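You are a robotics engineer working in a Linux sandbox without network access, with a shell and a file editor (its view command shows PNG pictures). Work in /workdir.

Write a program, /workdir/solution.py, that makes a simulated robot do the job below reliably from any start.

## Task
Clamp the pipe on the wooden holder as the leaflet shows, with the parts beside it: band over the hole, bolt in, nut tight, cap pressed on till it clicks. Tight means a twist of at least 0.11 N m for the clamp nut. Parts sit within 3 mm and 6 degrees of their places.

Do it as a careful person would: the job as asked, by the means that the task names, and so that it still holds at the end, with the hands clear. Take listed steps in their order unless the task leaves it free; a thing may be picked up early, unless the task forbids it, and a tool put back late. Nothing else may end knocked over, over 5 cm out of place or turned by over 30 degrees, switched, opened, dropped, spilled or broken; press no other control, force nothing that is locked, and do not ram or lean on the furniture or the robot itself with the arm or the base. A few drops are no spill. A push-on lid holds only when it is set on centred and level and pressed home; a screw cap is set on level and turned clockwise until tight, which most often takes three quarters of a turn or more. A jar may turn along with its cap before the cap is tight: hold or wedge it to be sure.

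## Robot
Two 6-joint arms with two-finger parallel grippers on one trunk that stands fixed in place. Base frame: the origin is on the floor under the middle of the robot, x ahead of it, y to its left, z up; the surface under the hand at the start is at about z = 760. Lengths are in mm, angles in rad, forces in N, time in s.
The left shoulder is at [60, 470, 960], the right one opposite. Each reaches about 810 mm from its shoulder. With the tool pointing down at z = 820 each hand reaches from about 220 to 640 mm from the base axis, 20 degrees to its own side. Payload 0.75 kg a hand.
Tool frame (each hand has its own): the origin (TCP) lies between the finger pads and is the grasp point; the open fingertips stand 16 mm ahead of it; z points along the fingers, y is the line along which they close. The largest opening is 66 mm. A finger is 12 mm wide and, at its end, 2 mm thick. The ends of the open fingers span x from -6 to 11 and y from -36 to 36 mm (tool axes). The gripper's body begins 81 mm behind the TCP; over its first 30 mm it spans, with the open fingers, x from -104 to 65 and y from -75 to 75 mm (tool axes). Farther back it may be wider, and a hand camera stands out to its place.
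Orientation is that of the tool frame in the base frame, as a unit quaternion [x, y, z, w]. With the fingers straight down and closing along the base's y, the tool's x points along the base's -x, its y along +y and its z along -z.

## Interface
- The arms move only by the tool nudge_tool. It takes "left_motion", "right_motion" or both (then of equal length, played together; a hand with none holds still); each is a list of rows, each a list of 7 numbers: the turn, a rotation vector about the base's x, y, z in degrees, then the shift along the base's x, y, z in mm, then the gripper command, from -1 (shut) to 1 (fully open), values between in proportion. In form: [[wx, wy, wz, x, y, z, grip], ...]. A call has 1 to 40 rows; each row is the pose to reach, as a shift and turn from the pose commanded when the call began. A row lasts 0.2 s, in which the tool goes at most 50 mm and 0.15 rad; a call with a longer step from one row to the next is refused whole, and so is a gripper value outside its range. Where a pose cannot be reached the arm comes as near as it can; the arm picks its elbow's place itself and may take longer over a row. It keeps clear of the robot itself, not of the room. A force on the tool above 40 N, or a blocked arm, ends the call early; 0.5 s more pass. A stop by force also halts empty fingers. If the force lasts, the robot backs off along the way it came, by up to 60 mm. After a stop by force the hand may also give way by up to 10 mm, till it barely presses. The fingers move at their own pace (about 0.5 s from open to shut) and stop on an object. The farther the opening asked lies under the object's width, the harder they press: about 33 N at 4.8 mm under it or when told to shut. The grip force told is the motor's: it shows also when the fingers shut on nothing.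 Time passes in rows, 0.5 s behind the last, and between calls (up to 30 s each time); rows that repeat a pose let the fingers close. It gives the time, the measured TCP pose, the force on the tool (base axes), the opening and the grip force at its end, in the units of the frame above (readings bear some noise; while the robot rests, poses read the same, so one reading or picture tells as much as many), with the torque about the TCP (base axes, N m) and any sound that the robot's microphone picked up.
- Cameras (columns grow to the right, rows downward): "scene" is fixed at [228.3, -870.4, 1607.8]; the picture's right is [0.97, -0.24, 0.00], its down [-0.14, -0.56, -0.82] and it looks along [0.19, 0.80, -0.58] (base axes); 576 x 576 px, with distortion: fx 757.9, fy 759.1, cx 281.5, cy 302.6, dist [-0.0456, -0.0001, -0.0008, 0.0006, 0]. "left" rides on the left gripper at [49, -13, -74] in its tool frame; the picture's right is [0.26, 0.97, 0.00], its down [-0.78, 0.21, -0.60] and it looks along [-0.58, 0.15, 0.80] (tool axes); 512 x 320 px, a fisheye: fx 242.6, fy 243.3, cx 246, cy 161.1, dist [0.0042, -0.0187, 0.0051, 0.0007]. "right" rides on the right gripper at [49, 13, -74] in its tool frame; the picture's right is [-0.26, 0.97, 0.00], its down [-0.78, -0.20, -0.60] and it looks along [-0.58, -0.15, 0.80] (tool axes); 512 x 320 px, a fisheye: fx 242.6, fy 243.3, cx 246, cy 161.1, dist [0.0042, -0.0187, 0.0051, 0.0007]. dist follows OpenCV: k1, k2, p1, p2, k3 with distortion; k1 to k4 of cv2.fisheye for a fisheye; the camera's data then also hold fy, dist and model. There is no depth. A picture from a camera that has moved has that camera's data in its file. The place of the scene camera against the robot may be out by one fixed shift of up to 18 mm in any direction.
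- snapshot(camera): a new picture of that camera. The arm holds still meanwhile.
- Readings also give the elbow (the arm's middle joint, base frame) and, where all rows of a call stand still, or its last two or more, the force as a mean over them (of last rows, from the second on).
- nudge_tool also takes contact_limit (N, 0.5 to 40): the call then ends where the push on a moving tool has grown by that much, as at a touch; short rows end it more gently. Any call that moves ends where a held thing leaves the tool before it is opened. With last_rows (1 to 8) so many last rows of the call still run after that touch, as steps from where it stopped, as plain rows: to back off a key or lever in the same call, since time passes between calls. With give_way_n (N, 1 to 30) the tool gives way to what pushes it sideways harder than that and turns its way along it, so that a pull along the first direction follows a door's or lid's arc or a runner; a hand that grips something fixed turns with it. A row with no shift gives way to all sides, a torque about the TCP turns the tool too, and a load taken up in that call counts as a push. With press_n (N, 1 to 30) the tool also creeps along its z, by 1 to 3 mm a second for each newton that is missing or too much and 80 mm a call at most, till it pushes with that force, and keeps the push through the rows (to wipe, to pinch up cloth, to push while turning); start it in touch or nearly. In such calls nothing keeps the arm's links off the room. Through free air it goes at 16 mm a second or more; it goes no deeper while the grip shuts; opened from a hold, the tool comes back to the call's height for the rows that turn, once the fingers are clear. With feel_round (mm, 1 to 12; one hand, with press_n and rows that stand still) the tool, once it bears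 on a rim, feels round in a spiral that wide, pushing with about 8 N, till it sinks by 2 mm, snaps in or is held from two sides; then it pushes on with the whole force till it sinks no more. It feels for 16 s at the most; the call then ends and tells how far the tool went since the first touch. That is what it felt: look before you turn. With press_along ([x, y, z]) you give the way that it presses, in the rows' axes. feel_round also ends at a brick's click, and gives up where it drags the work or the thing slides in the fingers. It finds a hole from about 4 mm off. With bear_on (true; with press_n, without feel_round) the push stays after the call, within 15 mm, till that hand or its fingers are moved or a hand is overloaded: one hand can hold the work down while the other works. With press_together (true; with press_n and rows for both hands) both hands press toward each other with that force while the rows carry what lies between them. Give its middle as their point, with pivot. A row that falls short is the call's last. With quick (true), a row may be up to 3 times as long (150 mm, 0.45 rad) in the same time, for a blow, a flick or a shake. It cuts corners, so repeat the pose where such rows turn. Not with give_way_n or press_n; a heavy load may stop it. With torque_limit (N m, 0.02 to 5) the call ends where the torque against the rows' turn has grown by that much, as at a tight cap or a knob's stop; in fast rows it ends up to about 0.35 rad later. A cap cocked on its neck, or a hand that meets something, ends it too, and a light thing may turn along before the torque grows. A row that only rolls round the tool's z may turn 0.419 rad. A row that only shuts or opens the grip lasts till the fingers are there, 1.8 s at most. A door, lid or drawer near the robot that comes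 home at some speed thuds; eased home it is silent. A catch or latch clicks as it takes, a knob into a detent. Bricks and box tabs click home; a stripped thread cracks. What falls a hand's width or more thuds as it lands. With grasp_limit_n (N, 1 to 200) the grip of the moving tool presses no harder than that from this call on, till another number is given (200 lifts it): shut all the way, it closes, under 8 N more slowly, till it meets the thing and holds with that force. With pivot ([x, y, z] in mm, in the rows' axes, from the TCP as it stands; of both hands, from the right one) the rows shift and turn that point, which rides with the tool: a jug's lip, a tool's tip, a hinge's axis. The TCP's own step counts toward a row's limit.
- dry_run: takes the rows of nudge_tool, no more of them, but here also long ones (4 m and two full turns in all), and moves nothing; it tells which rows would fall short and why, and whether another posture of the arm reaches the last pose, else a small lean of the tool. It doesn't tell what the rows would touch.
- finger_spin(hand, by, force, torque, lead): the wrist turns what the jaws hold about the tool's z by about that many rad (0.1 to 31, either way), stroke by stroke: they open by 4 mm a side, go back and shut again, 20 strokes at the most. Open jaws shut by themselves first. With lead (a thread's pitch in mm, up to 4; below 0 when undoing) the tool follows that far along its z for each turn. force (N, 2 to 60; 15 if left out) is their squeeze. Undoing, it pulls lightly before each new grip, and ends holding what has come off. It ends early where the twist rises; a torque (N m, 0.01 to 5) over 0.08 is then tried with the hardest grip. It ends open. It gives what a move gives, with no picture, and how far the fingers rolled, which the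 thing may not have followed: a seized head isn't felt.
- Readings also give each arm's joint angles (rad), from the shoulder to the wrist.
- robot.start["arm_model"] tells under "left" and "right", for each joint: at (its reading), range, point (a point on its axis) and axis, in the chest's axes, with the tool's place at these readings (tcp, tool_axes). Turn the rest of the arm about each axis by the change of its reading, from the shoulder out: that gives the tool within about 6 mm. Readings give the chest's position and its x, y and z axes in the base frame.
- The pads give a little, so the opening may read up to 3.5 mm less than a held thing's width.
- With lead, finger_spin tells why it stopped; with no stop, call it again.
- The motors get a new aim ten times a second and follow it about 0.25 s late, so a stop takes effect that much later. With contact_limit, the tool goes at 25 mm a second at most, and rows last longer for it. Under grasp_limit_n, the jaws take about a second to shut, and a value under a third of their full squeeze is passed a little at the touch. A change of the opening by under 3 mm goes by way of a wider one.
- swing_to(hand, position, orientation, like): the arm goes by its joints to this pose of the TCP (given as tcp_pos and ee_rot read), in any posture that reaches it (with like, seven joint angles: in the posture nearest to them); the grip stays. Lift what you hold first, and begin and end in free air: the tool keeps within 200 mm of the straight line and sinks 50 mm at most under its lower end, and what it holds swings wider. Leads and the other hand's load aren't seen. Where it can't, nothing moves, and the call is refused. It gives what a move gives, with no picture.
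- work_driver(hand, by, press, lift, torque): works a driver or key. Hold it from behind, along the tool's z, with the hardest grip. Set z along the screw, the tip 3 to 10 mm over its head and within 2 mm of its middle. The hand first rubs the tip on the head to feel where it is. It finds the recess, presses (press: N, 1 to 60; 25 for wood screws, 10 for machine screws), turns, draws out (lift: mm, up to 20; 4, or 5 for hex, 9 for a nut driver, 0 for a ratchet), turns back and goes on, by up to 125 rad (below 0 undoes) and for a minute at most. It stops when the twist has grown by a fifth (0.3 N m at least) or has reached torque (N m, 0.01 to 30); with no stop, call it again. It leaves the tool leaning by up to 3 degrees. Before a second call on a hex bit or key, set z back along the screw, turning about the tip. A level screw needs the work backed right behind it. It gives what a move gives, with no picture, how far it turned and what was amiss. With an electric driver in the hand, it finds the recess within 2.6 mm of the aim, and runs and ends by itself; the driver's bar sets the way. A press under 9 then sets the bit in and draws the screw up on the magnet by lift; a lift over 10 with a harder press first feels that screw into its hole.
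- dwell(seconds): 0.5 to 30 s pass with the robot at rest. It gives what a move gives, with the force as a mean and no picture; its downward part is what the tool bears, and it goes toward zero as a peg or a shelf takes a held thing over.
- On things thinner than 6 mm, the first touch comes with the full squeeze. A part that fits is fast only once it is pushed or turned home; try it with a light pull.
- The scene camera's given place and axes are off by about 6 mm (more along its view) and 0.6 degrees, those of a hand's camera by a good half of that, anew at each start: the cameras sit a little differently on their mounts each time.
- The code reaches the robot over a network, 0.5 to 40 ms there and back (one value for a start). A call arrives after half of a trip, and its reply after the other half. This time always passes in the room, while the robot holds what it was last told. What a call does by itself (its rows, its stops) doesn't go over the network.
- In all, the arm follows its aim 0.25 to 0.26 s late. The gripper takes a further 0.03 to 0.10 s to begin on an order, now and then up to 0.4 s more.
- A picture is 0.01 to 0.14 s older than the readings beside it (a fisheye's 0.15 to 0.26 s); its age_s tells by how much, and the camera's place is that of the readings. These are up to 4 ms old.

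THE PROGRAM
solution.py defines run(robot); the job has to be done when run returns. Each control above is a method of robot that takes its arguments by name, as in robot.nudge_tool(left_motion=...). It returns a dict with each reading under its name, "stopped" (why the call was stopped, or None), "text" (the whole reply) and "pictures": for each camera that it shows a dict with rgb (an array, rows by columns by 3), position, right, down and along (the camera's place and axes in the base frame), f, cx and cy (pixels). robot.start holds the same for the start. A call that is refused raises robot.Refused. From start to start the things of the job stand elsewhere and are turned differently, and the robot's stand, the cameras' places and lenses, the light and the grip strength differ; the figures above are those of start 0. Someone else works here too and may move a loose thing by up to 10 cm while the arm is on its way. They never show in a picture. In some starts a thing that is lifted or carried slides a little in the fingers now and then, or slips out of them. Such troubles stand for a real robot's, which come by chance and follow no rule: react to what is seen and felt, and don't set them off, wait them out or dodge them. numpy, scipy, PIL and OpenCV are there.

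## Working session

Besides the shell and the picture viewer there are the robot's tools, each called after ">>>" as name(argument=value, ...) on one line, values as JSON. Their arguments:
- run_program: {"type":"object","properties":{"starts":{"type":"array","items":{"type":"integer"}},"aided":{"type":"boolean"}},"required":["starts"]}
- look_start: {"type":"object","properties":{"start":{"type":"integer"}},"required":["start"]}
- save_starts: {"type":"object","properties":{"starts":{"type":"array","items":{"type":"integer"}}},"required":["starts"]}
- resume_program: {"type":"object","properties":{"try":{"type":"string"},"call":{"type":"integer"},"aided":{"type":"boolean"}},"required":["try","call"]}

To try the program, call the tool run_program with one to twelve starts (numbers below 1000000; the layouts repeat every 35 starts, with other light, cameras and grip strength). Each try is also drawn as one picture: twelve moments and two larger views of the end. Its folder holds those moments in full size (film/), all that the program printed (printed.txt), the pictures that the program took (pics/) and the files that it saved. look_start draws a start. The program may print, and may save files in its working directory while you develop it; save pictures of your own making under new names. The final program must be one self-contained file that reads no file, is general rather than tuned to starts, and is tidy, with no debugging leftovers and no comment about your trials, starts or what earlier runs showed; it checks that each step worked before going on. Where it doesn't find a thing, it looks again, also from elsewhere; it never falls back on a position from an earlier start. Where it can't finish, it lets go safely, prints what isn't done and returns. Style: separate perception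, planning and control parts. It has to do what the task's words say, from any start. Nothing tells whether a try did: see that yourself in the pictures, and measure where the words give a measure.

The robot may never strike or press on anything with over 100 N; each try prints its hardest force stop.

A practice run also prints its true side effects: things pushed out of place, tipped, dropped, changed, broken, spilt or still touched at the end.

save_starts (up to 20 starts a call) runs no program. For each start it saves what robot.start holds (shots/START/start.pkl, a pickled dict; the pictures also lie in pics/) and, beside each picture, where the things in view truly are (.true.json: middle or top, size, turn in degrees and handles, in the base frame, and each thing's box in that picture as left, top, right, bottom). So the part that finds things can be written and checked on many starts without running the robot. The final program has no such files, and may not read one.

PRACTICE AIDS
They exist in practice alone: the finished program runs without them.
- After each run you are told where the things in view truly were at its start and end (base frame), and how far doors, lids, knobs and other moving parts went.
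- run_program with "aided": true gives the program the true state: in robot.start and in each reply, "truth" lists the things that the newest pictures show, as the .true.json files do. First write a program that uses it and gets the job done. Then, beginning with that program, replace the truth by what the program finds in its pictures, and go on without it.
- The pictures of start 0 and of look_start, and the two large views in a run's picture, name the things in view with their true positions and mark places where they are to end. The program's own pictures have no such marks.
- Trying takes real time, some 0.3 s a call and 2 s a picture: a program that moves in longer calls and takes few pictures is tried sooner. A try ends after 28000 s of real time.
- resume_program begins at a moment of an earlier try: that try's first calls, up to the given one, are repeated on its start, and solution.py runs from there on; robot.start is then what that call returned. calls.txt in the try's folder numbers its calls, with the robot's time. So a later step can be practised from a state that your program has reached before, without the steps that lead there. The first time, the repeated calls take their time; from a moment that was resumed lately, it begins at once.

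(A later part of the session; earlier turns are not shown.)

```bash
cd /workdir; cat src/g_*.py src/h_*.py src/i_*.py
```

```text
# ======================================================================================
# Perception: searching the table
# ======================================================================================

PALE_TOPS = {'band': (13, 26), 'cap': (16, 26), 'socket': (9.5, 64), 'bolt': (10, 5),
             'nut': (7.7, 8)}   # the radius and height of what stands out from the wood


class Survey:
    """Pictures of the table, laid onto one grid in which pale things stand out from the wood."""

    CELL = 2.0

    def __init__(self, belief, middle, reach):
        self.belief, self.pictures = belief, []
        self.corner = np.subtract(middle[:2], reach)
        count = np.int32(np.multiply(reach, (2, 2)) / self.CELL)
        self.cells = self.corner + self.CELL * np.moveaxis(np.indices(count), 0, -1)

    def add(self, *pictures):
        """Adds pictures, and places all of them by what is now known of the arms."""
        self.pictures += pictures
        for picture in self.pictures:
            picture.forget_maps()
            picture.at = self.belief.tool_at(picture.side, picture.joints) \
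                @ self.belief.at(picture.camera, picture.side)

    def open_places(self):
        """Points of the table where a loose part may lie."""
        points = self.cells[6::12, 6::12].reshape(-1, 2)
        points = np.c_[points, np.full(len(points), TABLE_Z + 10)]
        x, y, _ = apply(self.belief.at(None, 'holder'), points).T
        taken = (x > -62) & (x < 60) & (y > -110) & (y < 150)
        if 'leaflet' in self.belief.known:
            x, y, _ = apply(self.belief.at(None, 'leaflet'), points).T
            taken |= (x > -85) & (y > -150)
        return points[~taken]

    def views_of(self, points):
        return sum((self.shown(picture, points, 340)[0] for picture in self.pictures), np.zeros(len(points)))

    @staticmethod
    def shown(picture, points, within=400):
        """Which of these points the picture shows near and steep enough, and at which pixels."""
        local = apply(inverse(picture.at), points)
        pixels, far = picture.project(local), np.linalg.norm(local, axis=-1)
        steep = picture.at[2, 3] - points[..., 2] > 0.5 * far
        return picture.shows(pixels) & (far < within) & steep, pixels

    def layer(self, picture, height):
        """The picture's greyness on the grid at a height, and where it is shown."""
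        points = np.dstack([self.cells, np.full(self.cells.shape[:2], TABLE_Z + height)])
        shown, pixels = self.shown(picture, points)
        return picture.sample(picture.grey, pixels), shown

    def standing_out(self, name):
        """How much each cell looks like the part's middle, over all pictures."""
        radius, height = np.divide(PALE_TOPS[name], (self.CELL, 1))
        size = 2 * int(0.8 * radius) + 1
        disc = cv2.getStructuringElement(cv2.MORPH_ELLIPSE, (size, size))
        ring = np.round(circle(0, 0, 0, 1.25 * radius + 2)[:8, :2]).astype(int)
        total, views = 0.0, 0.7
        for picture in self.pictures:
            grey, shown = self.layer(picture, height)
            shown = cv2.erode(np.uint8(shown), disc)
            soft = cv2.blur(grey, (3, 3))
            around = np.sort([np.roll(soft, step, (0, 1)) for step in ring], 0)
            inside = np.minimum(cv2.filter2D(grey, -1, disc / disc.sum()), 0.09)
            gain = inside - around[3 if name == 'band' else 5]
            gain = cv2.dilate(np.maximum(gain, 0), np.ones((3, 3), np.uint8))
            total, views = total + shown * gain / (gain + 0.06), views + shown
        return cv2.GaussianBlur(total / views, (0, 0), 1.0)

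    def candidates(self, name, shunned, count):
        """The likeliest places of a part, away from other things and from shunned places."""
        belief, score = self.belief, self.standing_out(name)
        taken = [np.c_[apply(belief.at(other), bulk[:, :3])[:, :2], bulk[:, 3]]
                 for other, bulk in BULK.items() if other != name and other in belief.known]
        places = []
        for x, y, radius in np.vstack(taken + [(*p, 4) for p in shunned]):
            self._blank(score, (x, y), radius + 0.5 * PALE_TOPS[name][0])
        while len(places) < count and score.max() > max(0.15, 0.55 * places[0][0] if places else 0):
            cell = np.unravel_index(score.argmax(), score.shape)
            places.append((score[cell], self.cells[cell]))
            self._blank(score, self.cells[cell], 2.2 * PALE_TOPS[name][0])
        return places

    def _blank(self, score, place, radius):
        row, col = np.round((place - self.corner) / self.CELL)
        cv2.circle(score, (int(col), int(row)), int(radius / self.CELL), 0, -1)

    def find(self, name, shunned=(), ways=slice(None), count=3):
        """(worth, pose) of the place and pose that suit the pictures best."""
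        belief, best = self.belief, (0.0, None)
        things = [(belief.at(other), SHAPES[other]) for other in SHAPES
                  if other != name and other in belief.known]
        for score, place in self.candidates(name, shunned, count):
            top = np.r_[place, TABLE_Z + PALE_TOPS[name][1]]
            rim = np.vstack([top, circle(*top, 35 if name == 'band' else 16)])
            pictures = sorted((p for p in self.pictures if self.shown(p, top)[0]),
                              key=lambda p: np.linalg.norm(p.at[:3, 3] - top)
                              / self.shown(p, rim)[0].mean() ** 2)[:3]
            if not pictures:
                continue
            first, fits = pictures[0], []
            back = inverse(first.at)
            for way in range(len(RESTS[name]))[ways]:
                guesses = resting_poses(name, *place, slice(way, way + 1))
                cov = sliding(guesses[0], 14 if name == 'band' else 3.5, 13)
                fits += best_fits(first, SHAPES[name], back @ guesses, cov,
                                  [(back @ at, solids) for at, solids in things])[:len(guesses)]
            for fit in fits:
                at = first.at @ fit.at
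                others = [(inverse(at) @ there, solids) for there, solids in things]
                seen = [fit] + [locate(p, SHAPES[name], inverse(p.at) @ at, sliding(at, 2.5, 5), others,
                                       tries=500, keep=1) for p in pictures[1:]]
                support = (sum(f.support * f.count for f in seen) + 0.2 * 30) \
                    / (sum(f.count for f in seen) + 30)
                best = max(best, (support + 0.4 * score, at), key=lambda b: b[0])
            for picture in pictures:
                picture.forget_maps()
        return best

    def bare_wood(self):
        """A function that tells how far places are from anything not seen to be bare wood."""
        wood, views = 0.0, 0.01
        for picture in self.pictures:
            grey, shown = self.layer(picture, 0)
            if shown.any():
                wood = wood + shown * (grey < np.percentile(grey[shown], 30) + 0.1)
                views = views + shown
        clear = cv2.medianBlur(np.uint8(wood / views > 0.45), 7)
        room = cv2.distanceTransform(np.pad(clear, 1), cv2.DIST_L2, 3)[1:-1, 1:-1] * self.CELL
        corner, last = self.corner, np.subtract(room.shape, 1)
        return lambda places: room[tuple(np.clip((places - corner) / Survey.CELL, 0, last).astype(int).T)]

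# ======================================================================================
# Planning: what is in the way, routes, and places to look from
# ======================================================================================

def balls(radius, *spans):
    """Balls (x, y, z, radius) on a grid; each span is a value or (first, last, count)."""
    grid = np.meshgrid(*(np.linspace(*s) if np.ndim(s) else s for s in spans))
    return np.c_[np.reshape(grid, (3, -1)).T, np.full(grid[0].size, radius)]


BULK = {
    'holder': np.vstack([balls(14, 0, (-66, 150, 16), PIPE_Z),
                         balls(9, (-52, -29, 3), (-20, 20, 4), BLOCK_Z - 9),
                         balls(9, (-54, 27, 6), (-102, 142, 16), 9),
                         balls(11, (-20, 20, 3), (78, 128, 2), 28)]),
    'leaflet': np.vstack([balls(22, x, (-134, 134, 10), z) for x, z in (
        (-52, 8), (-37, 33), (-23, 58), (-8, 83), (6, 108), (21, 134), (38, 168), (-10, 8), (25, 8),
        (58, 8), (50, 60), (45, 115))]),
    'band': np.vstack([balls(16, 0, (-26, 26, 5), 0), balls(8, (-41, -20, 3), (-8, 8, 3), 0)]),
    'bolt': np.vstack([balls(10, 0, 0, 1), balls(5.5, 0, 0, (12, 25, 3))]),
    'nut': balls(8.3, 0, 0, 1.5),
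    'cap': balls(17.5, 0, 0, (4, 12, 2)),
    'socket': balls(10.5, 0, 0, (5, 56, 6)),
}
HAND_BULK = np.vstack([balls(32, 0, (-30, 30, 2), -10), balls(58, (-60, 25, 3), 0, -105),
                       balls(52, 0, (-40, 40, 2), -85), balls(58, 0, 0, -160)])


def hand_boxes(side, gap):
    """The hand as boxes in the tool frame: their middles and half sizes."""
    g, c = gap / 2, -13 if side == 'left' else 13
    spans = [((-32, 32), (-75, 75), (-115, -78)), ((-104, -30), (-32, 32), (-140, -81)),
             ((30, 66), (c - 19, c + 19), (-115, -66)), ((-38, 38), (-38, 38), (-235, -110))]
    for x, (inner, outer), z in (
            ((-4, 10), (0, 6), (7, TIP_Z)), ((-7.5, 12), (0, 11), (-3, 7)), ((-14, 16), (0, 18), (-20, -3)),
            ((-21, 21), (2, 26), (-38, -20)), ((-26, 21), (4, 16), (-54, -38)),
            ((-11, 25), (16, 37), (-54, -38)), ((-28, 26), (5, 44), (-80, -54))):
        spans += [(x, (g + inner, g + outer), z), (x, (-g - outer, -g - inner), z)]
    spans = np.array(spans, float)
    return spans.mean(2), (spans[..., 1] - spans[..., 0]) / 2


def easy_bearing(side, target):
    """The direction, in degrees, in which an arm looks at a point with least strain."""
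    return 0.7 * np.arctan2(*(target - SHOULDERS[side])[1::-1]) / DEG


class Planner:
    """Answers where an arm can go, from the belief."""

    def __init__(self, belief, arms):
        self.belief, self.arms = belief, arms
        self.booked = {side: [] for side in SIDES}   # postures that an arm is about to take

    def obstacles(self, side, ignore=()):
        belief, other = self.belief, other_side(side)
        found = [np.c_[apply(belief.at(name), bulk[:, :3]), bulk[:, 3]]
                 for name, bulk in BULK.items()
                 if name in belief.known and name not in ignore and belief.parents[name] != side]
        for q in [] if 'arm' in ignore else [belief.joints[other], *self.booked[other]]:
            tool, places, _ = chain(other, q)
            limbs = np.vstack([along_line(a, b, 50)[0] for a, b in zip(places[1:3], places[2:4])])
            found += [np.c_[apply(tool, HAND_BULK[:, :3]), HAND_BULK[:, 3]],
                      np.c_[limbs, np.full(len(limbs), 65)]]
        return np.vstack(found)

    def height(self, side, tools, gap):
        """How far the hand is over the table; the fingertips are allowed close to it."""
        middles, halves = hand_boxes(side, gap)
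        up = tools[..., 2, :3]
        heights = tools[..., 2, 3:] + up @ middles.T - np.abs(up) @ halves.T - TABLE_Z
        return np.where(middles[:, 2] < -20, heights, 3.5 * heights + 9).min(-1)

    def room(self, side, tools, gap=None, ignore=()):
        """The least distance of the hand from the table and all things, for each pose."""
        tools, gap = np.reshape(tools, (-1, 4, 4)), self.arms[side].gap if gap is None else gap
        middles, halves = hand_boxes(side, gap)
        least = self.height(side, tools, gap)
        things = self.obstacles(side, ignore)
        for i, tool in enumerate(tools):
            local = (things[:, :3] - tool[:3, 3]) @ tool[:3, :3]
            near = np.abs(local + (20, 0, 105)).max(1) < 190 + things[:, 3]
            if near.any():
                outside = np.maximum(np.abs(local[near, None] - middles) - halves, 0)
                least[i] = min(least[i], (np.sqrt((outside ** 2).sum(2)).min(1) - things[near, 3]).min())
        return least

    def load_room(self, side, tools):
        """The same for what the hand holds."""
        name = self.arms[side].holding
        if not name:
            return np.full(len(tools), np.inf)
        bulk, things = BULK[name], self.obstacles(side)
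        local = apply(self.belief.at(name, side), bulk[:, :3])
        least = []
        for tool in tools:
            points = apply(tool, local)
            apart = np.linalg.norm(points[:, None] - things[:, :3], axis=2) - things[:, 3]
            least.append((np.minimum(apart.min(1), points[:, 2] - TABLE_Z) - bulk[:, 3]).min())
        return np.array(least)

    def _sweep(self, side, a, b):
        way = np.linalg.norm(forward(side, a)[:3, 3] - forward(side, b)[:3, 3])
        n = int(max(way / 28, np.abs(b - a).sum() / 0.14, np.linalg.norm(b[:3] - a[:3]) / 0.06)) + 1
        return list(np.linspace(a, b, n + 1)[1:])

    def route(self, side, goal, margin=22.0):
        """Joint readings that lead to a pose, over the things where the direct way is tight."""
        belief, start = self.belief, self.belief.joints[side]
        end = belief.joints_for(side, goal)
        ends = [belief.at(side), goal]
        best = (-np.inf, None)
        for height, back in ((None, 0), (0, 0), (880, 0), (930, 0), (930, 60), (990, 60), (990, 140)):
            stops = [start, end]
            if height is not None:
                over = [pose((-back, 0, max(35, height - t[2, 3]))) @ t for t in ends]
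                stops[1:1] = np.clip(belief.joints_for(side, over), JOINT_LOW, JOINT_HIGH)
            path = sum((self._sweep(side, a, b) for a, b in zip(stops, stops[1:])), [])
            tools = np.array(ends + [belief.tool_at(side, q) for q in path])
            room = np.minimum(self.room(side, tools), self.load_room(side, tools))
            wanted = np.min([np.full(len(tools), margin)] + [
                room[i] - 2 + 0.2 * np.linalg.norm(tools[:, :3, 3] - tools[i, :3, 3], axis=1)
                for i in (0, 1)], 0)
            tips = (tools @ (0, 0, TIP_Z, 1))[:, :3]
            floor = np.min([np.full(len(tools), TABLE_Z + 85)] + [
                tips[i, 2] - 12 + 0.6 * np.linalg.norm(tips[:, :2] - tips[i, :2], axis=1) for i in (0, 1)], 0)
            spare = min((room - wanted).min(), 0.3 * (tips[:, 2] - floor).min())
            if spare >= 0:
                return path
            best = max(best, (spare, path), key=lambda option: option[0])
        return best[1]

    def view(self, side, target, distance, bearing, dip, stiffness=1.0, over=30.0):
        """A pose from which the camera sees a point, as near the wanted way as can be."""
        belief, rng = self.belief, np.random.default_rng(1)
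        off = rng.standard_normal((500, 4)) * rng.uniform(0.1, 1, (500, 1)) * (45, 20, 18, 0.6)
        off[:, 3] = np.abs(off[:, 3])
        dips = np.clip(dip + off[:, 1], 10, 88)
        rot = Rotation.from_euler('ZYX', np.c_[bearing + off[:, 0], dips, off[:, 2]], True).as_matrix()
        cameras = np.tile(np.eye(4), (len(off), 1, 1))
        cameras[:, :3, :3] = rot @ np.array([Y, Z, X]).T
        cameras[:, :3, 3] = target - rot[..., 0] * distance * (1 + off[:, 3:])
        tools = cameras @ belief.at(side, side + ' camera')
        cost = ((off / (40 / stiffness, 20 / stiffness, 25, 0.25)) ** 2).sum(1)
        q = belief.joints_for(side, tools)
        cost[(joint_room(q) < 0.02) | (np.abs(q[:, 3]) > 1.7) | (tools[:, 2, 3] < TABLE_Z + over)] = np.inf
        other = other_side(side)
        in_way = hand_solids(self.arms[other].gap)
        for i in np.argsort(cost)[:np.isfinite(cost).sum()]:
            spot, eye = apply(belief.at(None, other), [target, cameras[i, :3, 3]])
            if self.room(side, tools[i])[0] > 25 \
                    and not any(solid.hides(spot[None], eye, 0)[0] for solid in in_way):
                return tools[i]
        return None

# ======================================================================================
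# Planning: how each part is held, and which arm does the work
# ======================================================================================

DETOUR = 3.0       # what setting a part down on the way is held to cost
BOLT_GRIP = 24.5   # the fingertips end this far up the bolt, so that they pass over the upper lug
BOLT_PAD = np.array([2.5, 0, TIP_Z])


class Grasp:
    """The tool's pose in a part's frame, given by the point of the pads that meets a spot."""

    def __init__(self, spot, rot, pad, width, cost, works=True):
        self.at, self.cost, self.works = pose(spot - rot @ pad, rot), cost, works
        self.width, self.opening = width, width + 14


def band_grasps():
    for end, lean, roll, flip in itertools.product((-1, 1), (0, 12, 24, 34), (-11, -3, 6), (-1, 1)):
        rot = turn(-Y * roll * DEG) @ turn(-X * end * lean * DEG) @ turn(Z * flip * np.pi / 2) @ DOWN
        yield Grasp(Y * end * 23, rot, (1.5, 0, 10.5), 31.5,
                    ((lean - 20) / 25) ** 2 + ((roll + 8) / 16) ** 2 + 0.5 * (flip != end))
    for lean in (20, 32, 42):
        yield Grasp(X * -23, turn(-Y * lean * DEG) @ DOWN, (2, 0, 11), 29.2, 6, works=False)


def bolt_grasps():
    for yaw, lean in itertools.product((0, 22, 45, 68), (0, 7, 14, 21)):
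        rot = turn(Z * yaw * DEG) @ turn(-Y * lean * DEG) @ DOWN
        yield Grasp(Z * BOLT_GRIP, rot, BOLT_PAD, 8.7, (lean / 9) ** 2 + 0.3 * (yaw > 0))
    for lean in (50, 60):
        yield Grasp(Z * 18, turn(-Y * lean * DEG) @ DOWN, (2.5, 0, TIP_Z - 3), 8.7, 5, works=False)


def nut_grasps():
    for lean in (0, 4, 8, 12, 22, 32):
        yield Grasp(Z * 5, turn(-Y * lean * DEG) @ DOWN, (0.3 + lean / 12, 0, TIP_Z - 3.2), 14.0,
                    (lean / 5) ** 2 if lean < 20 else 4, works=lean < 20)
    for askew, lean in itertools.product((-20, 20), (0, 12)):
        yield Grasp(Z * 5, turn(Z * askew * DEG) @ turn(-Y * lean * DEG) @ DOWN,
                    (1.5 + lean / 12, 0, TIP_Z - 3.2), 15.0, 5, works=False)


def cap_grasps():
    for lean in (-140, -105, -90, -70, -50, -40, -30, -22, 0, 22, 30, 38, 50, 70, 90, 105):
        yield Grasp(Z * (17 if abs(lean) < 60 else 15), turn(Y * lean * DEG) @ DOWN, (1.5, 0, 8), 33.0,
                    min(((abs(lean) - 25) / 20) ** 2, 2.5), works=abs(lean) < 120)


def turns(count):
    return np.array([spin(Z, 2 * np.pi * k / count) for k in range(count)])


GRASPS = {'band': list(band_grasps()), 'bolt': list(bolt_grasps()), 'nut': list(nut_grasps()),
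          'cap': list(cap_grasps())}
ALIKE = {'band': turns(1), 'bolt': turns(4), 'nut': turns(6), 'cap': turns(24)}
ALIKE_AT_WORK = dict(ALIKE, nut=turns(24))
NOSE = 13   # by how many degrees a mouth is tipped down to be hooked over the pipe's end
WORK = {   # where each part goes on the holder, from the start of its way to its place
    'band': [on_pipe('band', -12, 2, NOSE), pose((0, -60, PIPE_Z)), ON_PIPE],
    'bolt': [pose(p) for p in ((-64, -40, 45), (-45, -40, 41), (-40, 28, 42), (BOLT_X, 0, BOLT_Z))],
    'nut': [pose((BOLT_X, 0, z)) for z in (BOLT_Z + BOLT_H + 8, NUT_SEAT)],
    'cap': [on_pipe('cap', -12, 2, NOSE), on_pipe('cap', CAP_DEPTH)],
}


class Chooser:
    """Chooses arms, grasps, and places on the table where a part can be taken anew."""

    def __init__(self, belief, planner):
        self.belief, self.planner = belief, planner
        self.bare = None   # tells how far places are from anything but bare table

    def strain(self, side, tools):
        """How awkward poses are for an arm: stretched, twisted, or out of reach."""
        q = solve(side, tools)
        cost = (np.maximum(0, 1.0 - q[..., 2]) / 0.3) ** 2 + (q[..., 3] / 1.2) ** 2 \
            + ((q[..., 5] - 0.5 * q[..., 0]) / 2.2) ** 2 + (np.maximum(0, 0.5 - q[..., 4]) / 0.2) ** 2
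        beyond = np.maximum(0, -joint_room(q))
        return np.where(beyond > 0.08, np.inf, cost + 150 * beyond)

    def best_turn(self, side, name, grasp, places, alike, ignore):
        """The (cost, turn) of the part that suits the arm best at all of these places."""
        tools = np.asarray(places)[None] @ alike[:, None] @ grasp.at
        costs = self.strain(side, tools).max(1)
        costs[self.planner.height(side, tools, grasp.opening).min(1) < 1.5] = np.inf
        best = (np.inf, None)
        for i in np.argsort(costs):
            if costs[i] >= best[0]:
                break
            room = self.planner.room(side, tools[i], grasp.opening, (name, 'arm', *ignore)).min()
            if room > -2.5:
                crowding = (max(0, 14 - room) / 7) ** 2 + 3 * max(0, 2 - room)
                best = min(best, (costs[i] + crowding, alike[i]), key=lambda b: b[0])
        return best

    def at_work(self, side, name, grasp):
        if not grasp.works:
            return np.inf, None
        ignore = ('band', 'bolt', 'holder') if name in ('bolt', 'nut') else ()
        return self.best_turn(side, name, grasp, self.belief.at('holder') @ WORK[name],
                              ALIKE_AT_WORK[name], ignore)

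    def at_rest(self, side, name, grasp, at):
        return self.best_turn(side, name, grasp, [at, pose(30 * Z) @ at], ALIKE[name], ())

    def free_spots(self, name):
        """Places on bare table with room all round, and what their crowding costs."""
        holder = self.belief.at('holder')[:3, 3]
        spots = holder + [(x, y, 0) for x in range(-180, 121, 30) for y in range(-360, 151, 30)]
        things = self.planner.obstacles('left', (name, 'arm'))
        things = things[things[:, 2] < TABLE_Z + 70]
        size = np.linalg.norm(BULK[name][:, :2], axis=1).max() + 8
        room = (np.linalg.norm(spots[:, None, :2] - things[:, :2], axis=2) - things[:, 3]).min(1) - size
        free = (room > 20) & (self.bare(spots[:, :2]) > size)
        return spots[free, :2], (np.maximum(0, 60 - room[free]) / 25) ** 2

    def rough_costs(self, side, name, grasp, spots):
        """The strain of a hold for each resting pose on each spot, whatever may be near."""
        tools = np.array(resting_poses(name, 0, 0))[:, None] @ ALIKE[name] @ grasp.at
        costs = np.full((len(tools), len(spots)), np.inf)
        for way, alike in np.argwhere(self.planner.height(side, tools, grasp.opening) > 1.5):
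            placed = np.tile(tools[way, alike], (len(spots), 1, 1))
            placed[:, :2, 3] += spots
            costs[way] = np.minimum(costs[way], self.strain(side, placed))
        return costs.T.ravel()

    def as_held(self, side, name, width):
        at = self.belief.at(side, name)
        return Grasp(at[:3, 3], at[:3, :3], np.zeros(3), width, 0)

    def turn_at_work(self, side, name, grasp):
        """How a held part is best turned at its place; None if it sits badly in the fingers."""
        held = self.as_held(side, name, grasp.width)
        if name == 'bolt' and not -2.2 < apply(held.at, BOLT_PAD)[2] - BOLT_GRIP < 3:
            return None
        turn_of_part = self.at_work(side, name, held)[1]
        off = twist_of(inverse(grasp.at) @ held.at)
        if turn_of_part is None and np.linalg.norm(off[:3]) < 5 and np.linalg.norm(off[3:]) < 10 * DEG:
            return self.at_work(side, name, grasp)[1]
        return turn_of_part

    def turn_as_mounted(self, name):
        """How a part that is on the holder already is turned against its place."""
        rot = WORK[name][-1][:3, :3].T @ self.belief.at(name, 'holder')[:3, :3]
        return max(ALIKE_AT_WORK[name], key=lambda alike: np.sum(alike[:3, :3] * rot))

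    def free_place(self, side, name, width):
        """A pose on bare table at which a hand can set down the part that it holds, or None."""
        grasp, (spots, crowding) = self.as_held(side, name, width), self.free_spots(name)
        poses = [at for spot in spots for at in resting_poses(name, *spot)]
        if not poses:
            return None
        unusual = [4 * (way > 0) for way, (_, count) in enumerate(RESTS[name]) for _ in range(count)]
        costs = self.rough_costs(side, name, grasp, spots) + np.add.outer(crowding, unusual).ravel()
        for i in np.argsort(costs)[:40]:
            cost, alike = self.at_rest(side, name, grasp, poses[i])
            if np.isfinite(cost):
                return poses[i] @ alike
        return None

    def plan(self, name, direct=False):
        """(side, grasp, turn, stop); stop is a pose to set the part down at first, or None."""
        holds = [(side, name, grasp) for side in SIDES for grasp in GRASPS[name]]
        takes = [self.at_rest(*hold, self.belief.at(name)) for hold in holds]
        own = np.array([hold[2].cost for hold in holds])
        first = np.array([cost for cost, _ in takes]) + 0.3 * own
        last = np.array([self.at_work(*hold)[0] for hold in holds]) + 0.7 * own
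        best, stop = (first + last).argmin(), None
        total = first[best] + last[best]
        if not direct and not total < first.min() + last.min() + DETOUR:
            total, best, stop = self.detour(holds, first, last, own)
        if np.isfinite(total):
            return holds[best][0], holds[best][2], takes[best][1], stop

    def detour(self, holds, first, last, own):
        """The cheapest chain of holds with up to two stops; its links are checked as needed."""
        name = holds[0][1]
        spots, crowding = self.free_spots(name)
        poses = [at for spot in spots for at in resting_poses(name, *spot)]
        if not poses:
            return (first + last).min(), (first + last).argmin(), None
        costs = np.array([self.rough_costs(*hold, spots) for hold in holds])
        extra, checked = DETOUR + np.repeat(crowding, len(poses) // len(spots)), {}
        for _ in range(200):
            to_go, chains = last, [[] for _ in holds]
            for _ in range(2):
                taking = costs + (to_go + 0.3 * own)[:, None]
                taker = taking.argmin(0)
                laying = 0.6 * costs + taking.min(0) + extra
                chains = [[(hold, at), (taker[at], at)] + chains[taker[at]]
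                          if laying[hold, at] < to_go[hold] else chains[hold]
                          for hold, at in enumerate(laying.argmin(1))]
                to_go = np.minimum(to_go, laying.min(1))
            best = (first + to_go).argmin()
            unchecked = [link for link in chains[best] if link not in checked]
            if not unchecked:
                links = chains[best][:1]
                return first[best] + to_go[best], best, next((poses[k[1]] @ checked[k] for k in links), None)
            for hold, at in unchecked:
                costs[hold, at], checked[hold, at] = self.at_rest(*holds[hold], poses[at])
        return (first + last).min(), (first + last).argmin(), None
```

```bash
cd /workdir; cat src/k_*.py src/m_handling.py src/m_spanner.py
```

```text
# ======================================================================================
# Control: one arm
# ======================================================================================

SCATTER = np.array([2.7, 2.9, 3.9, 0, 0, 0]) * 1e-3      # how surely a big joint stops where it should
STIFFNESS = np.array([72, 360, 430, 108, 144, 27]) * 1e3   # N mm a radian
MOST_LEAD = 0.13   # a joint that trails its aim by much more counts as blocked
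BIG = np.array([1, 1, 1, 0, 0, 0])
WAIST, ROLL = np.eye(6)[[0, 5]]
OPEN_GAP = 66.0
FINGERTIPS = TIP_Z * Z


class Trouble(Exception):
    """A step did not work."""


def sag(q):
    """How far gravity pulls the joints from their aims."""
    upper, fore = np.sin(q[1] + 0.196), np.sin(q[1] + q[2])
    hand = fore * np.cos(q[4]) + np.cos(q[1] + q[2]) * np.cos(q[3]) * np.sin(q[4])
    return np.array([0, 16.3 * upper + 11.4 * fore + 0.6 * hand, 10.6 * fore + 6.7 * hand, 0, 0, 0]) * 1e-3


def play(q):
    """By how much each aim must lead before friction lets its joint move."""
    return np.array([4.7, 2.06 + 520 * abs(sag(q)[1]), 7.2, 1.5, 0.5, 5]) * 1e-3


class Arm:
    """Moves one arm; poses are true poses of the tool in the base frame.

    The joints are springs with friction: aim is where the motors were last sent, and target is
    where the joints were meant to get by that.
    """

    def __init__(self, robot, belief, side):
        self.robot, self.belief, self.side = robot, belief, side
        self.reply, self.heard, self.holding, self.partner = robot.start, '', None, None
        self.grip = float(np.clip(2 * self.gap / OPEN_GAP - 1, -1, 1))
        picture = Picture(robot.start['pictures'][side])
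        belief.add_arm(side, self._read(), inverse(forward(side, self._read())) @ picture.told)
        self._anchor(DOWN)

    @property
    def q(self):
        return self.belief.joints[self.side]

    @property
    def lead(self):
        """How far the joints' springs are wound."""
        return self.aim + sag(self.q) - self.q

    @property
    def tool(self):
        return self.belief.at(self.side)

    @property
    def gap(self):
        return self.reply[self.side + '_finger_gap']

    @property
    def twist(self):
        """The torque with which the wrist turns clockwise, in N m."""
        return -self.tool[:3, 2] @ self.reply[self.side + '_moment']

    def _read(self):
        """The joint angles, refined by the finer reading of the tool's place."""
        q = joints_of(self.side, self.reply)
        tool, _, motion = chain(self.side, q)
        rate = motion[:3] - skew(tool[:3, 3]) @ motion[3:]
        miss = self.reply[self.side + '_tcp_pos'] - tool[:3, 3]
        return q + rate.T @ np.linalg.solve(rate @ rate.T + 200 ** 2 * np.eye(3), miss)

    def _anchor(self, rot=None):
        """At the start and after a stop, the motors hold the arm where it stands."""
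        told = forward(self.side, self.q - sag(self.q))
        self.aim = solve(self.side, pose(told[:3, 3] - 2 * Z, told[:3, :3] if rot is None else rot))
        self.target = self.q

    def notice(self, reply):
        self.reply = reply
        self.belief.moved(self.side, self._read())

    def _send(self, aims, **options):
        """Plays joint aims as rows; tells whether they all ran."""
        steps = [self.aim]
        for aim in np.maximum(aims, (-9, -9, STRAIGHTEST, -9, -9, -9)):
            way = twist_of(inverse(forward(self.side, steps[-1])) @ forward(self.side, aim))
            n = int(max(np.linalg.norm(way[:3]) / 42, np.linalg.norm(way[3:]) / 0.14)) + 1
            steps += list(np.linspace(steps[-1], aim, n + 1)[1:])
        for first in range(0, len(steps) - 1, 40):
            start, *tools = (forward(self.side, aim) for aim in steps[first:first + 41])
            rows = [np.r_[rotvec_of(tool[:3, :3] @ start[:3, :3].T) / DEG, tool[:3, 3] - start[:3, 3],
                          self.grip].tolist() for tool in tools]
            try:
                reply = self.robot.nudge_tool(**{self.side + '_motion': rows}, **options)
            except self.robot.Refused as refusal:
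                raise Trouble(f'a move was refused: {refusal}') from refusal
            self.aim = steps[first + len(rows)]
            self.notice(reply)
            self.partner.notice(reply)
            self.heard += str(reply.get('heard') or '')
            if reply['stopped']:
                self._anchor()
                break
        if self.holding and (self.gap < 3 or 'left the tool' in (reply['stopped'] or '')):
            name = self.unhand()
            self.belief.drop(name)
            raise Trouble(f'the {name} slipped out of the fingers')
        return not reply['stopped']

    def unhand(self):
        """The held part moves with the hand no longer; tells its name."""
        name, self.holding = self.holding, None
        self.belief.hang(name, 'holder')
        return name

    def follow(self, path, rest=0, touching=False, bias=0.0, **options):
        """Goes through joint readings, leading each joint by the play of its friction, and by bias."""
        before = last = self.target if touching else self.q
        lead, aims = np.clip(self.aim + sag(last) - last, -play(last), play(last)), []
        for q in path:
            lead = lead + (np.sign(q - last) * play(q) - lead) * np.minimum(1, np.abs(q - last) / 0.002)
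            lead = np.where(q == last, 0, lead)
            last = self.target = q
            aims.append(q + lead + bias - sag(q))
        ran = self._send(aims + aims[-1:] * rest, **options)
        if ran and not touching:
            driven = BIG * (np.abs(lead) > 0.85 * play(last)) * (np.abs(self.q - before) > 0.004)
            self._learn(driven * np.clip(last - self.q, -0.006, 0.006))
        return ran

    def _learn(self, short):
        """Joints that fall short in free air hint that the aim is not quite where it is reckoned."""
        wrist, reckoned = (chain(self.side, self.aim - share * short)[1][3] for share in (0.15, 0))
        self.aim = solve(self.side, pose(wrist - reckoned) @ forward(self.side, self.aim))

    def line(self, goals, pace=20.0, touching=False, **options):
        """Goes straight to a pose, or through several, by pace mm a row."""
        tools = [self.belief.tool_at(self.side, self.target) if touching else self.tool]
        for goal in np.reshape(goals, (-1, 4, 4)):
            start = tools[-1]
            way = twist_of(inverse(start) @ goal)
            n = int(max(np.linalg.norm(way[:3]), 120 * np.linalg.norm(way[3:])) / pace) + 1
            tools += [slerp(start, goal, (k + 1) / n) for k in range(n)]
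        path = self.belief.joints_for(self.side, tools[1:])
        path[:, 5] = np.unwrap(np.r_[self.q[5], path[:, 5]])[1:].clip(-3.1, 3.1)
        return self.follow(path, touching=touching, **options)

    def _rate(self, spot):
        """How a point that rides with the tool moves with the joints, and how the tool turns."""
        motion = chain(self.side, self.q + self.belief.values[self.side + ' arm'])[2]
        return np.vstack([motion[:3] - skew(spot) @ motion[3:], motion[3:]])

    def miss(self, goal, point=FINGERTIPS):
        """The shift that a point of the tool still lacks, and the turn."""
        tool = self.tool
        return np.r_[apply(goal, point) - apply(tool, point), rotvec_of(goal[:3, :3] @ tool[:3, :3].T)]

    def step(self, goal, within=1.0, point=FINGERTIPS, pace=12.0, rest=0, bias=0.0):
        """Goes a short way, sparing the big joints where the wrist will do.

        within tells how much a miss matters along x, y and z.
        """
        weights = np.r_[np.ones(3) / within, np.full(3, 30.0)]
        way = self.miss(goal, point)
        miss, rate = weights * way, weights[:, None] * self._rate(apply(self.tool, point))
        options = []
        for used in itertools.product((0, 1), (0, 1), (0, 1), [1], [1], [1]):
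            moves = rate * used
            step = np.linalg.solve(moves.T @ moves + 8 ** 2 * np.eye(6), moves.T @ miss) * used
            options.append((np.sum((miss - rate @ step) ** 2) + np.sum((moves * SCATTER) ** 2), step))
        step = min(options, key=lambda option: option[0])[1]
        step += BIG * np.sign(step) * np.clip(np.sign(step) * self.lead - play(self.q), 0, 0.006)
        n = int(max(np.linalg.norm(way[:3]) / pace, np.abs(step).sum() / 0.08)) + 1
        self.target = self.q
        return self.follow(np.linspace(self.q, self.q + step, n + 1)[1:], rest, True, bias)

    def settle(self, goal, within=1.0, point=FINGERTIPS, tries=7):
        """Steps toward a pose till it is reached within so many mm; tells whether it was."""
        for attempt in range(tries + 1):
            miss = self.miss(goal, point)
            if np.linalg.norm(np.r_[miss[:3] / within, 12 * miss[3:]]) < 1 + 0.12 * attempt:
                return True
            if attempt == tries or not self.step(goal, within, point):
                break
        return False

    def slack(self):
        """The aim at which the joints are unwound, so that the hand stays where it is."""
        self.target = self.q
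        return self.q - sag(self.q) + (1 - BIG) * np.clip(self.lead, -0.003, 0.003)

    def roll(self, angle, bias=0.0, **options):
        """Turns the last joint alone; tells whether it went all the way."""
        start = self.slack() + bias
        start[5] = self.aim[5]
        self.target = self.target + angle * ROLL
        steps = np.linspace(0, angle, int(abs(angle) / 0.13) + 2)[1:]
        return self._send(start + np.outer(steps, ROLL), **options)

    def push(self, force, spot):
        """Winds the joints so that the hand presses with this force where it bears on something."""
        wound = self._rate(spot)[:3].T @ force / STIFFNESS
        lead = np.clip(wound + np.clip(wound, -play(self.q), play(self.q)), -MOST_LEAD, MOST_LEAD)
        self.target = self.q
        return self._send(np.linspace(self.aim, self.q + lead - sag(self.q), 7)[1:])

    def relax(self):
        self._send([self.slack()] * 2)

    def set_gap(self, gap, rows=2):
        self.grip = float(np.clip(2 * gap / OPEN_GAP - 1, -1, 1))
        if not self._send([self.slack()] * rows):
            self._send([self.slack()] * rows)
        return self.gap

# ======================================================================================
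# Control: moving, taking and setting down
# ======================================================================================

SURE = {'band': 0.3, 'bolt': 0.37, 'nut': 0.36, 'cap': 0.34}   # the least support in plain view


class Hands:
    """Both arms with their cameras, and what they do with any part."""

    def __init__(self, robot):
        self.robot, self.belief = robot, Belief()
        self.arms = {side: Arm(robot, self.belief, side) for side in SIDES}
        for side in SIDES:
            self.arms[side].partner = self.arms[other_side(side)]
        self.eyes = Eyes(robot, self.belief, self.arms)
        self.planner = Planner(self.belief, self.arms)
        self.chooser = Chooser(self.belief, self.planner)

    def go(self, side, goal):
        if not self.arms[side].follow(self.planner.route(side, goal), rest=2):
            raise Trouble(f'the {side} arm was stopped on its way')

    def park(self, side):
        home = pose((290, 340 if side == 'left' else -330, 1040), DOWN)
        if np.linalg.norm(self.arms[side].miss(home)[:3]) > 40:
            self.go(side, home)

    def make_way(self, side, tools):
        """Books these poses for an arm, and parks the other one if it is near them."""
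        other = other_side(side)
        self.planner.booked = {side: list(self.belief.joints_for(side, tools)), other: []}
        if self.planner.room(other, self.arms[other].tool, ignore=BULK)[0] < 30:
            self.park(other)

    def view(self, side, point, distance, **way):
        """Brings a camera to where it sees a point; tells whether there is such a place."""
        if self.arms[side].gap < OPEN_GAP - 8:
            self.arms[side].set_gap(OPEN_GAP, 1)
        goal = self.planner.view(side, point, distance, **way)
        if goal is not None:
            self.go(side, goal)
        return goal is not None

    def sight(self, side, name):
        """Takes aim at a part; tells whether it is still there."""
        picture = self.eyes.picture(side)
        if name not in self.belief.mounted:
            return self.eyes.see(picture, name, 0.8 * SURE[name])
        return self.eyes.see(picture, 'holder') + self.eyes.see(picture, name)

    def pick(self, side, name, grasp):
        """Closes a hand on a part; tells whether the part was still there."""
        arm, belief = self.arms[side], self.belief

        def goal(back=0.0):
            return pose(0.5 * back * Z) @ belief.at(name) @ grasp.at @ pose(-0.5 * back * Z)

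        self.make_way(side, [goal(70), goal()])
        arm.set_gap(grasp.opening + 12, 1)
        self.go(side, goal(70))
        for back in (28, 10):
            if not self.sight(side, name):
                self.back_off(side)
                return False
            arm.line(goal(back), 12, rest=1)
        arm.set_gap(grasp.opening, 1)
        self.sight(side, name)
        arm.settle(goal(8), (1.5, 1.5, 4))
        arm.step(goal(1), (1, 1, 2), pace=3, rest=1)
        arm.settle(goal(), (1.4, 1.4, 1.0), tries=5)
        if abs(arm.set_gap(0, 3) + 0.5 - grasp.width) > 3:
            arm.set_gap(grasp.opening)
            self.back_off(side)
            return False
        arm.holding = name
        belief.hang(name, side)
        belief.loosen(name, spread(1.0, 2.0))
        return True

    def lift(self, side):
        arm = self.arms[side]
        arm.line(pose(35 * Z) @ arm.tool, 9, rest=2)
        self.check_hold(side)

    def check_hold(self, side):
        self.eyes.see_held([self.eyes.picture(side)], self.arms[side].holding)

    def let_go(self, side, opening):
        arm = self.arms[side]
        arm.relax()
        self.belief.loosen(arm.unhand(), spread(0.8, 2.0))
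        arm.set_gap(opening)

    def back_off(self, side, way=45.0):
        arm = self.arms[side]
        arm.line(pose(0.5 * way * Z) @ arm.tool @ pose(-0.5 * way * Z), 8, rest=1)

    def held_at(self, side, at):
        """The tool's pose that brings the held part to a pose."""
        return at @ self.belief.at(side, self.arms[side].holding)

    def put_down(self, side, at):
        arm, name = self.arms[side], self.arms[side].holding
        self.make_way(side, [self.held_at(side, at)])
        self.go(side, self.held_at(side, pose(25 * Z) @ at))
        self.check_hold(side)
        arm.line(self.held_at(side, pose(7 * Z) @ at), 6, rest=1)
        arm.settle(self.held_at(side, pose(6 * Z) @ at), 3)
        for _ in range(3):
            above = self.belief.at(name)[2, 3] - at[2, 3]
            if above < 0.3:
                break
            arm.line(pose(-(above + 2) * Z) @ arm.tool, 2, touching=True, rest=1)
        self.let_go(side, arm.gap + 14)
        self.eyes.on_table(name, pose(np.r_[self.belief.at(name)[:2, 3], at[2, 3]], at[:3, :3]), 2, 3)
        self.back_off(side)

    def lay_aside(self, side):
        """Sets down what a hand holds wherever there is room."""
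        name = self.arms[side].holding
        at = self.chooser.free_place(side, name, self.arms[side].gap)
        if at is None:
            raise Trouble(f'there is no place to set the {name} down')
        self.put_down(side, at)

# ======================================================================================
# Control: running the nut down with the fingers
# ======================================================================================

PITCH = 1.59
FLAT = np.pi / 3
NUT_GAP = 24.0   # the fingers clear the nut's corners, and still pass the band's tube
TIGHT = 0.23     # N m as read: the 0.11 asked for, the wrist's own friction, and a margin


class Spanner:
    """Turns the nut stroke by stroke with the last joint alone.

    The fingertips stay just over the lug. Held by the nut, bolt and band still slide freely, so
    every stroke also brings them to their places.
    """

    def __init__(self, work, height=THREAD_START):
        self.work, self.arm, self.belief, self.height = work, work.arm, work.belief, height
        self.lean = 0
        while self.lean < 14 and solve(work.side, self.stance())[2] < 0.6:
            self.lean += 2
        self.stroke = FLAT * (5 if self.lean < 3 else 3 if self.lean < 7 else 2)

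    def stance(self, over=0.0, like=DOWN):
        """The tool's pose for turning the nut, rolled like a given orientation."""
        x, y, _ = self.belief.at('bolt', 'holder')[:3, 3]
        z = NUT_SEAT + 6 + 0.4 * max(0, self.height - NUT_SEAT) + self.lean / 10 + over
        spot = apply(self.belief.at('holder'), (x, y, z))
        rot = turn(-unit(np.cross(Z, spot - SHOULDERS[self.arm.side])) * self.lean * DEG) @ DOWN
        return pose(spot, rot) @ spin(Z, yaw_of(rot.T @ like)) @ pose((2.2 - TIP_Z) * Z)

    def book(self):
        """Keeps the other arm away from all that the hand sweeps."""
        self.work.hands.make_way(self.arm.side, self.stance(5) @ turns(8))

    @property
    def hand(self):
        return self.belief.at(self.arm.side, 'holder') @ pose((TIP_Z - 2.2) * Z, DOWN)

    @property
    def band_y(self):
        return self.belief.at('band', 'holder')[1, 3]

    @property
    def inward(self):
        """The bias of the waist that keeps the bolt lightly against the slot's end."""
        return -0.02 * np.sign(self.arm.q[0]) * WAIST

    def take_hold(self):
        """Turns the open hand back, by whole flats, and closes it on the nut."""
        arm = self.arm
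        arm.settle(self.stance(like=arm.tool[:3, :3]), (2.5, 2.5, 2), tries=3)
        flats = np.round((arm.q[5] + self.stroke / 2) / FLAT - 0.3)
        if flats:
            arm.roll(-FLAT * flats)
        for lower in (0, 1.5):
            arm.settle(self.stance(-lower, arm.tool[:3, :3]), 1.4, tries=5)
            if 11 < arm.set_gap(0, 3) < 17:
                return
            arm.set_gap(NUT_GAP)
        raise Trouble('the fingers did not find the nut')

    def centre(self, bias=0.0):
        """Slides the band toward the hole by the nut."""
        shift = -self.band_y * self.belief.at('holder')[:3, 1]
        self.arm.step(pose(shift) @ self.arm.tool, (2, 1, 2), pace=2, rest=1, bias=bias)

    def wrench(self):
        """Turns on by small steps; tells whether the nut stood the twist."""
        arm, gap, twists = self.arm, self.arm.gap, [0.0]
        while len(twists) < 12 and twists[-1] < TIGHT + 0.05 and arm.gap < gap + 0.7 and arm.q[5] < 3.05:
            arm.roll(1.6 * DEG)
            twists.append(arm.twist)
        return max(twists) > TIGHT

    def release(self):
        eyes = self.work.eyes
        x, yaw = self.hand[0, 3], yaw_of(self.hand)
        self.arm.set_gap(NUT_GAP)
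        eyes.bolt_in_slot(min(BOLT_X, x + 2))
        eyes.nut_on_bolt(max(NUT_SEAT, self.height), yaw)
        self.work.look()

    def loosen(self):
        self.take_hold()
        self.arm.roll(-FLAT)
        self.height += PITCH / 6
        self.release()

    def tighten(self):
        """Runs the nut down till it stands the twist in two grips running."""
        arm, firm = self.arm, 0
        for _ in range(int(16 * np.pi / self.stroke) + 6):
            self.take_hold()
            if not firm and abs(self.band_y) > 1:
                self.centre(self.inward)
            before = arm.q[5]
            stiff = firm or not arm.roll(min(self.stroke, 2.7 - before), self.inward, torque_limit=0.1)
            self.height -= PITCH * (arm.q[5] - before) / (2 * np.pi)
            low = self.height - NUT_SEAT
            firm = firm + 1 if (stiff and low < 3.5 or low < -0.8) and self.wrench() else 0
            self.release()
            if firm > 1:
                return
        raise Trouble('the nut did not get tight')

    def true_up(self):
        """Takes the tight nut as a handle, and leaves the band right over the hole."""
        for _ in range(3):
            if abs(self.band_y) < 1.5:
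                return
            self.take_hold()
            for _ in range(4):
                self.centre()
                self.work.look()
                if abs(self.band_y) < 0.8:
                    break
            self.release()
```

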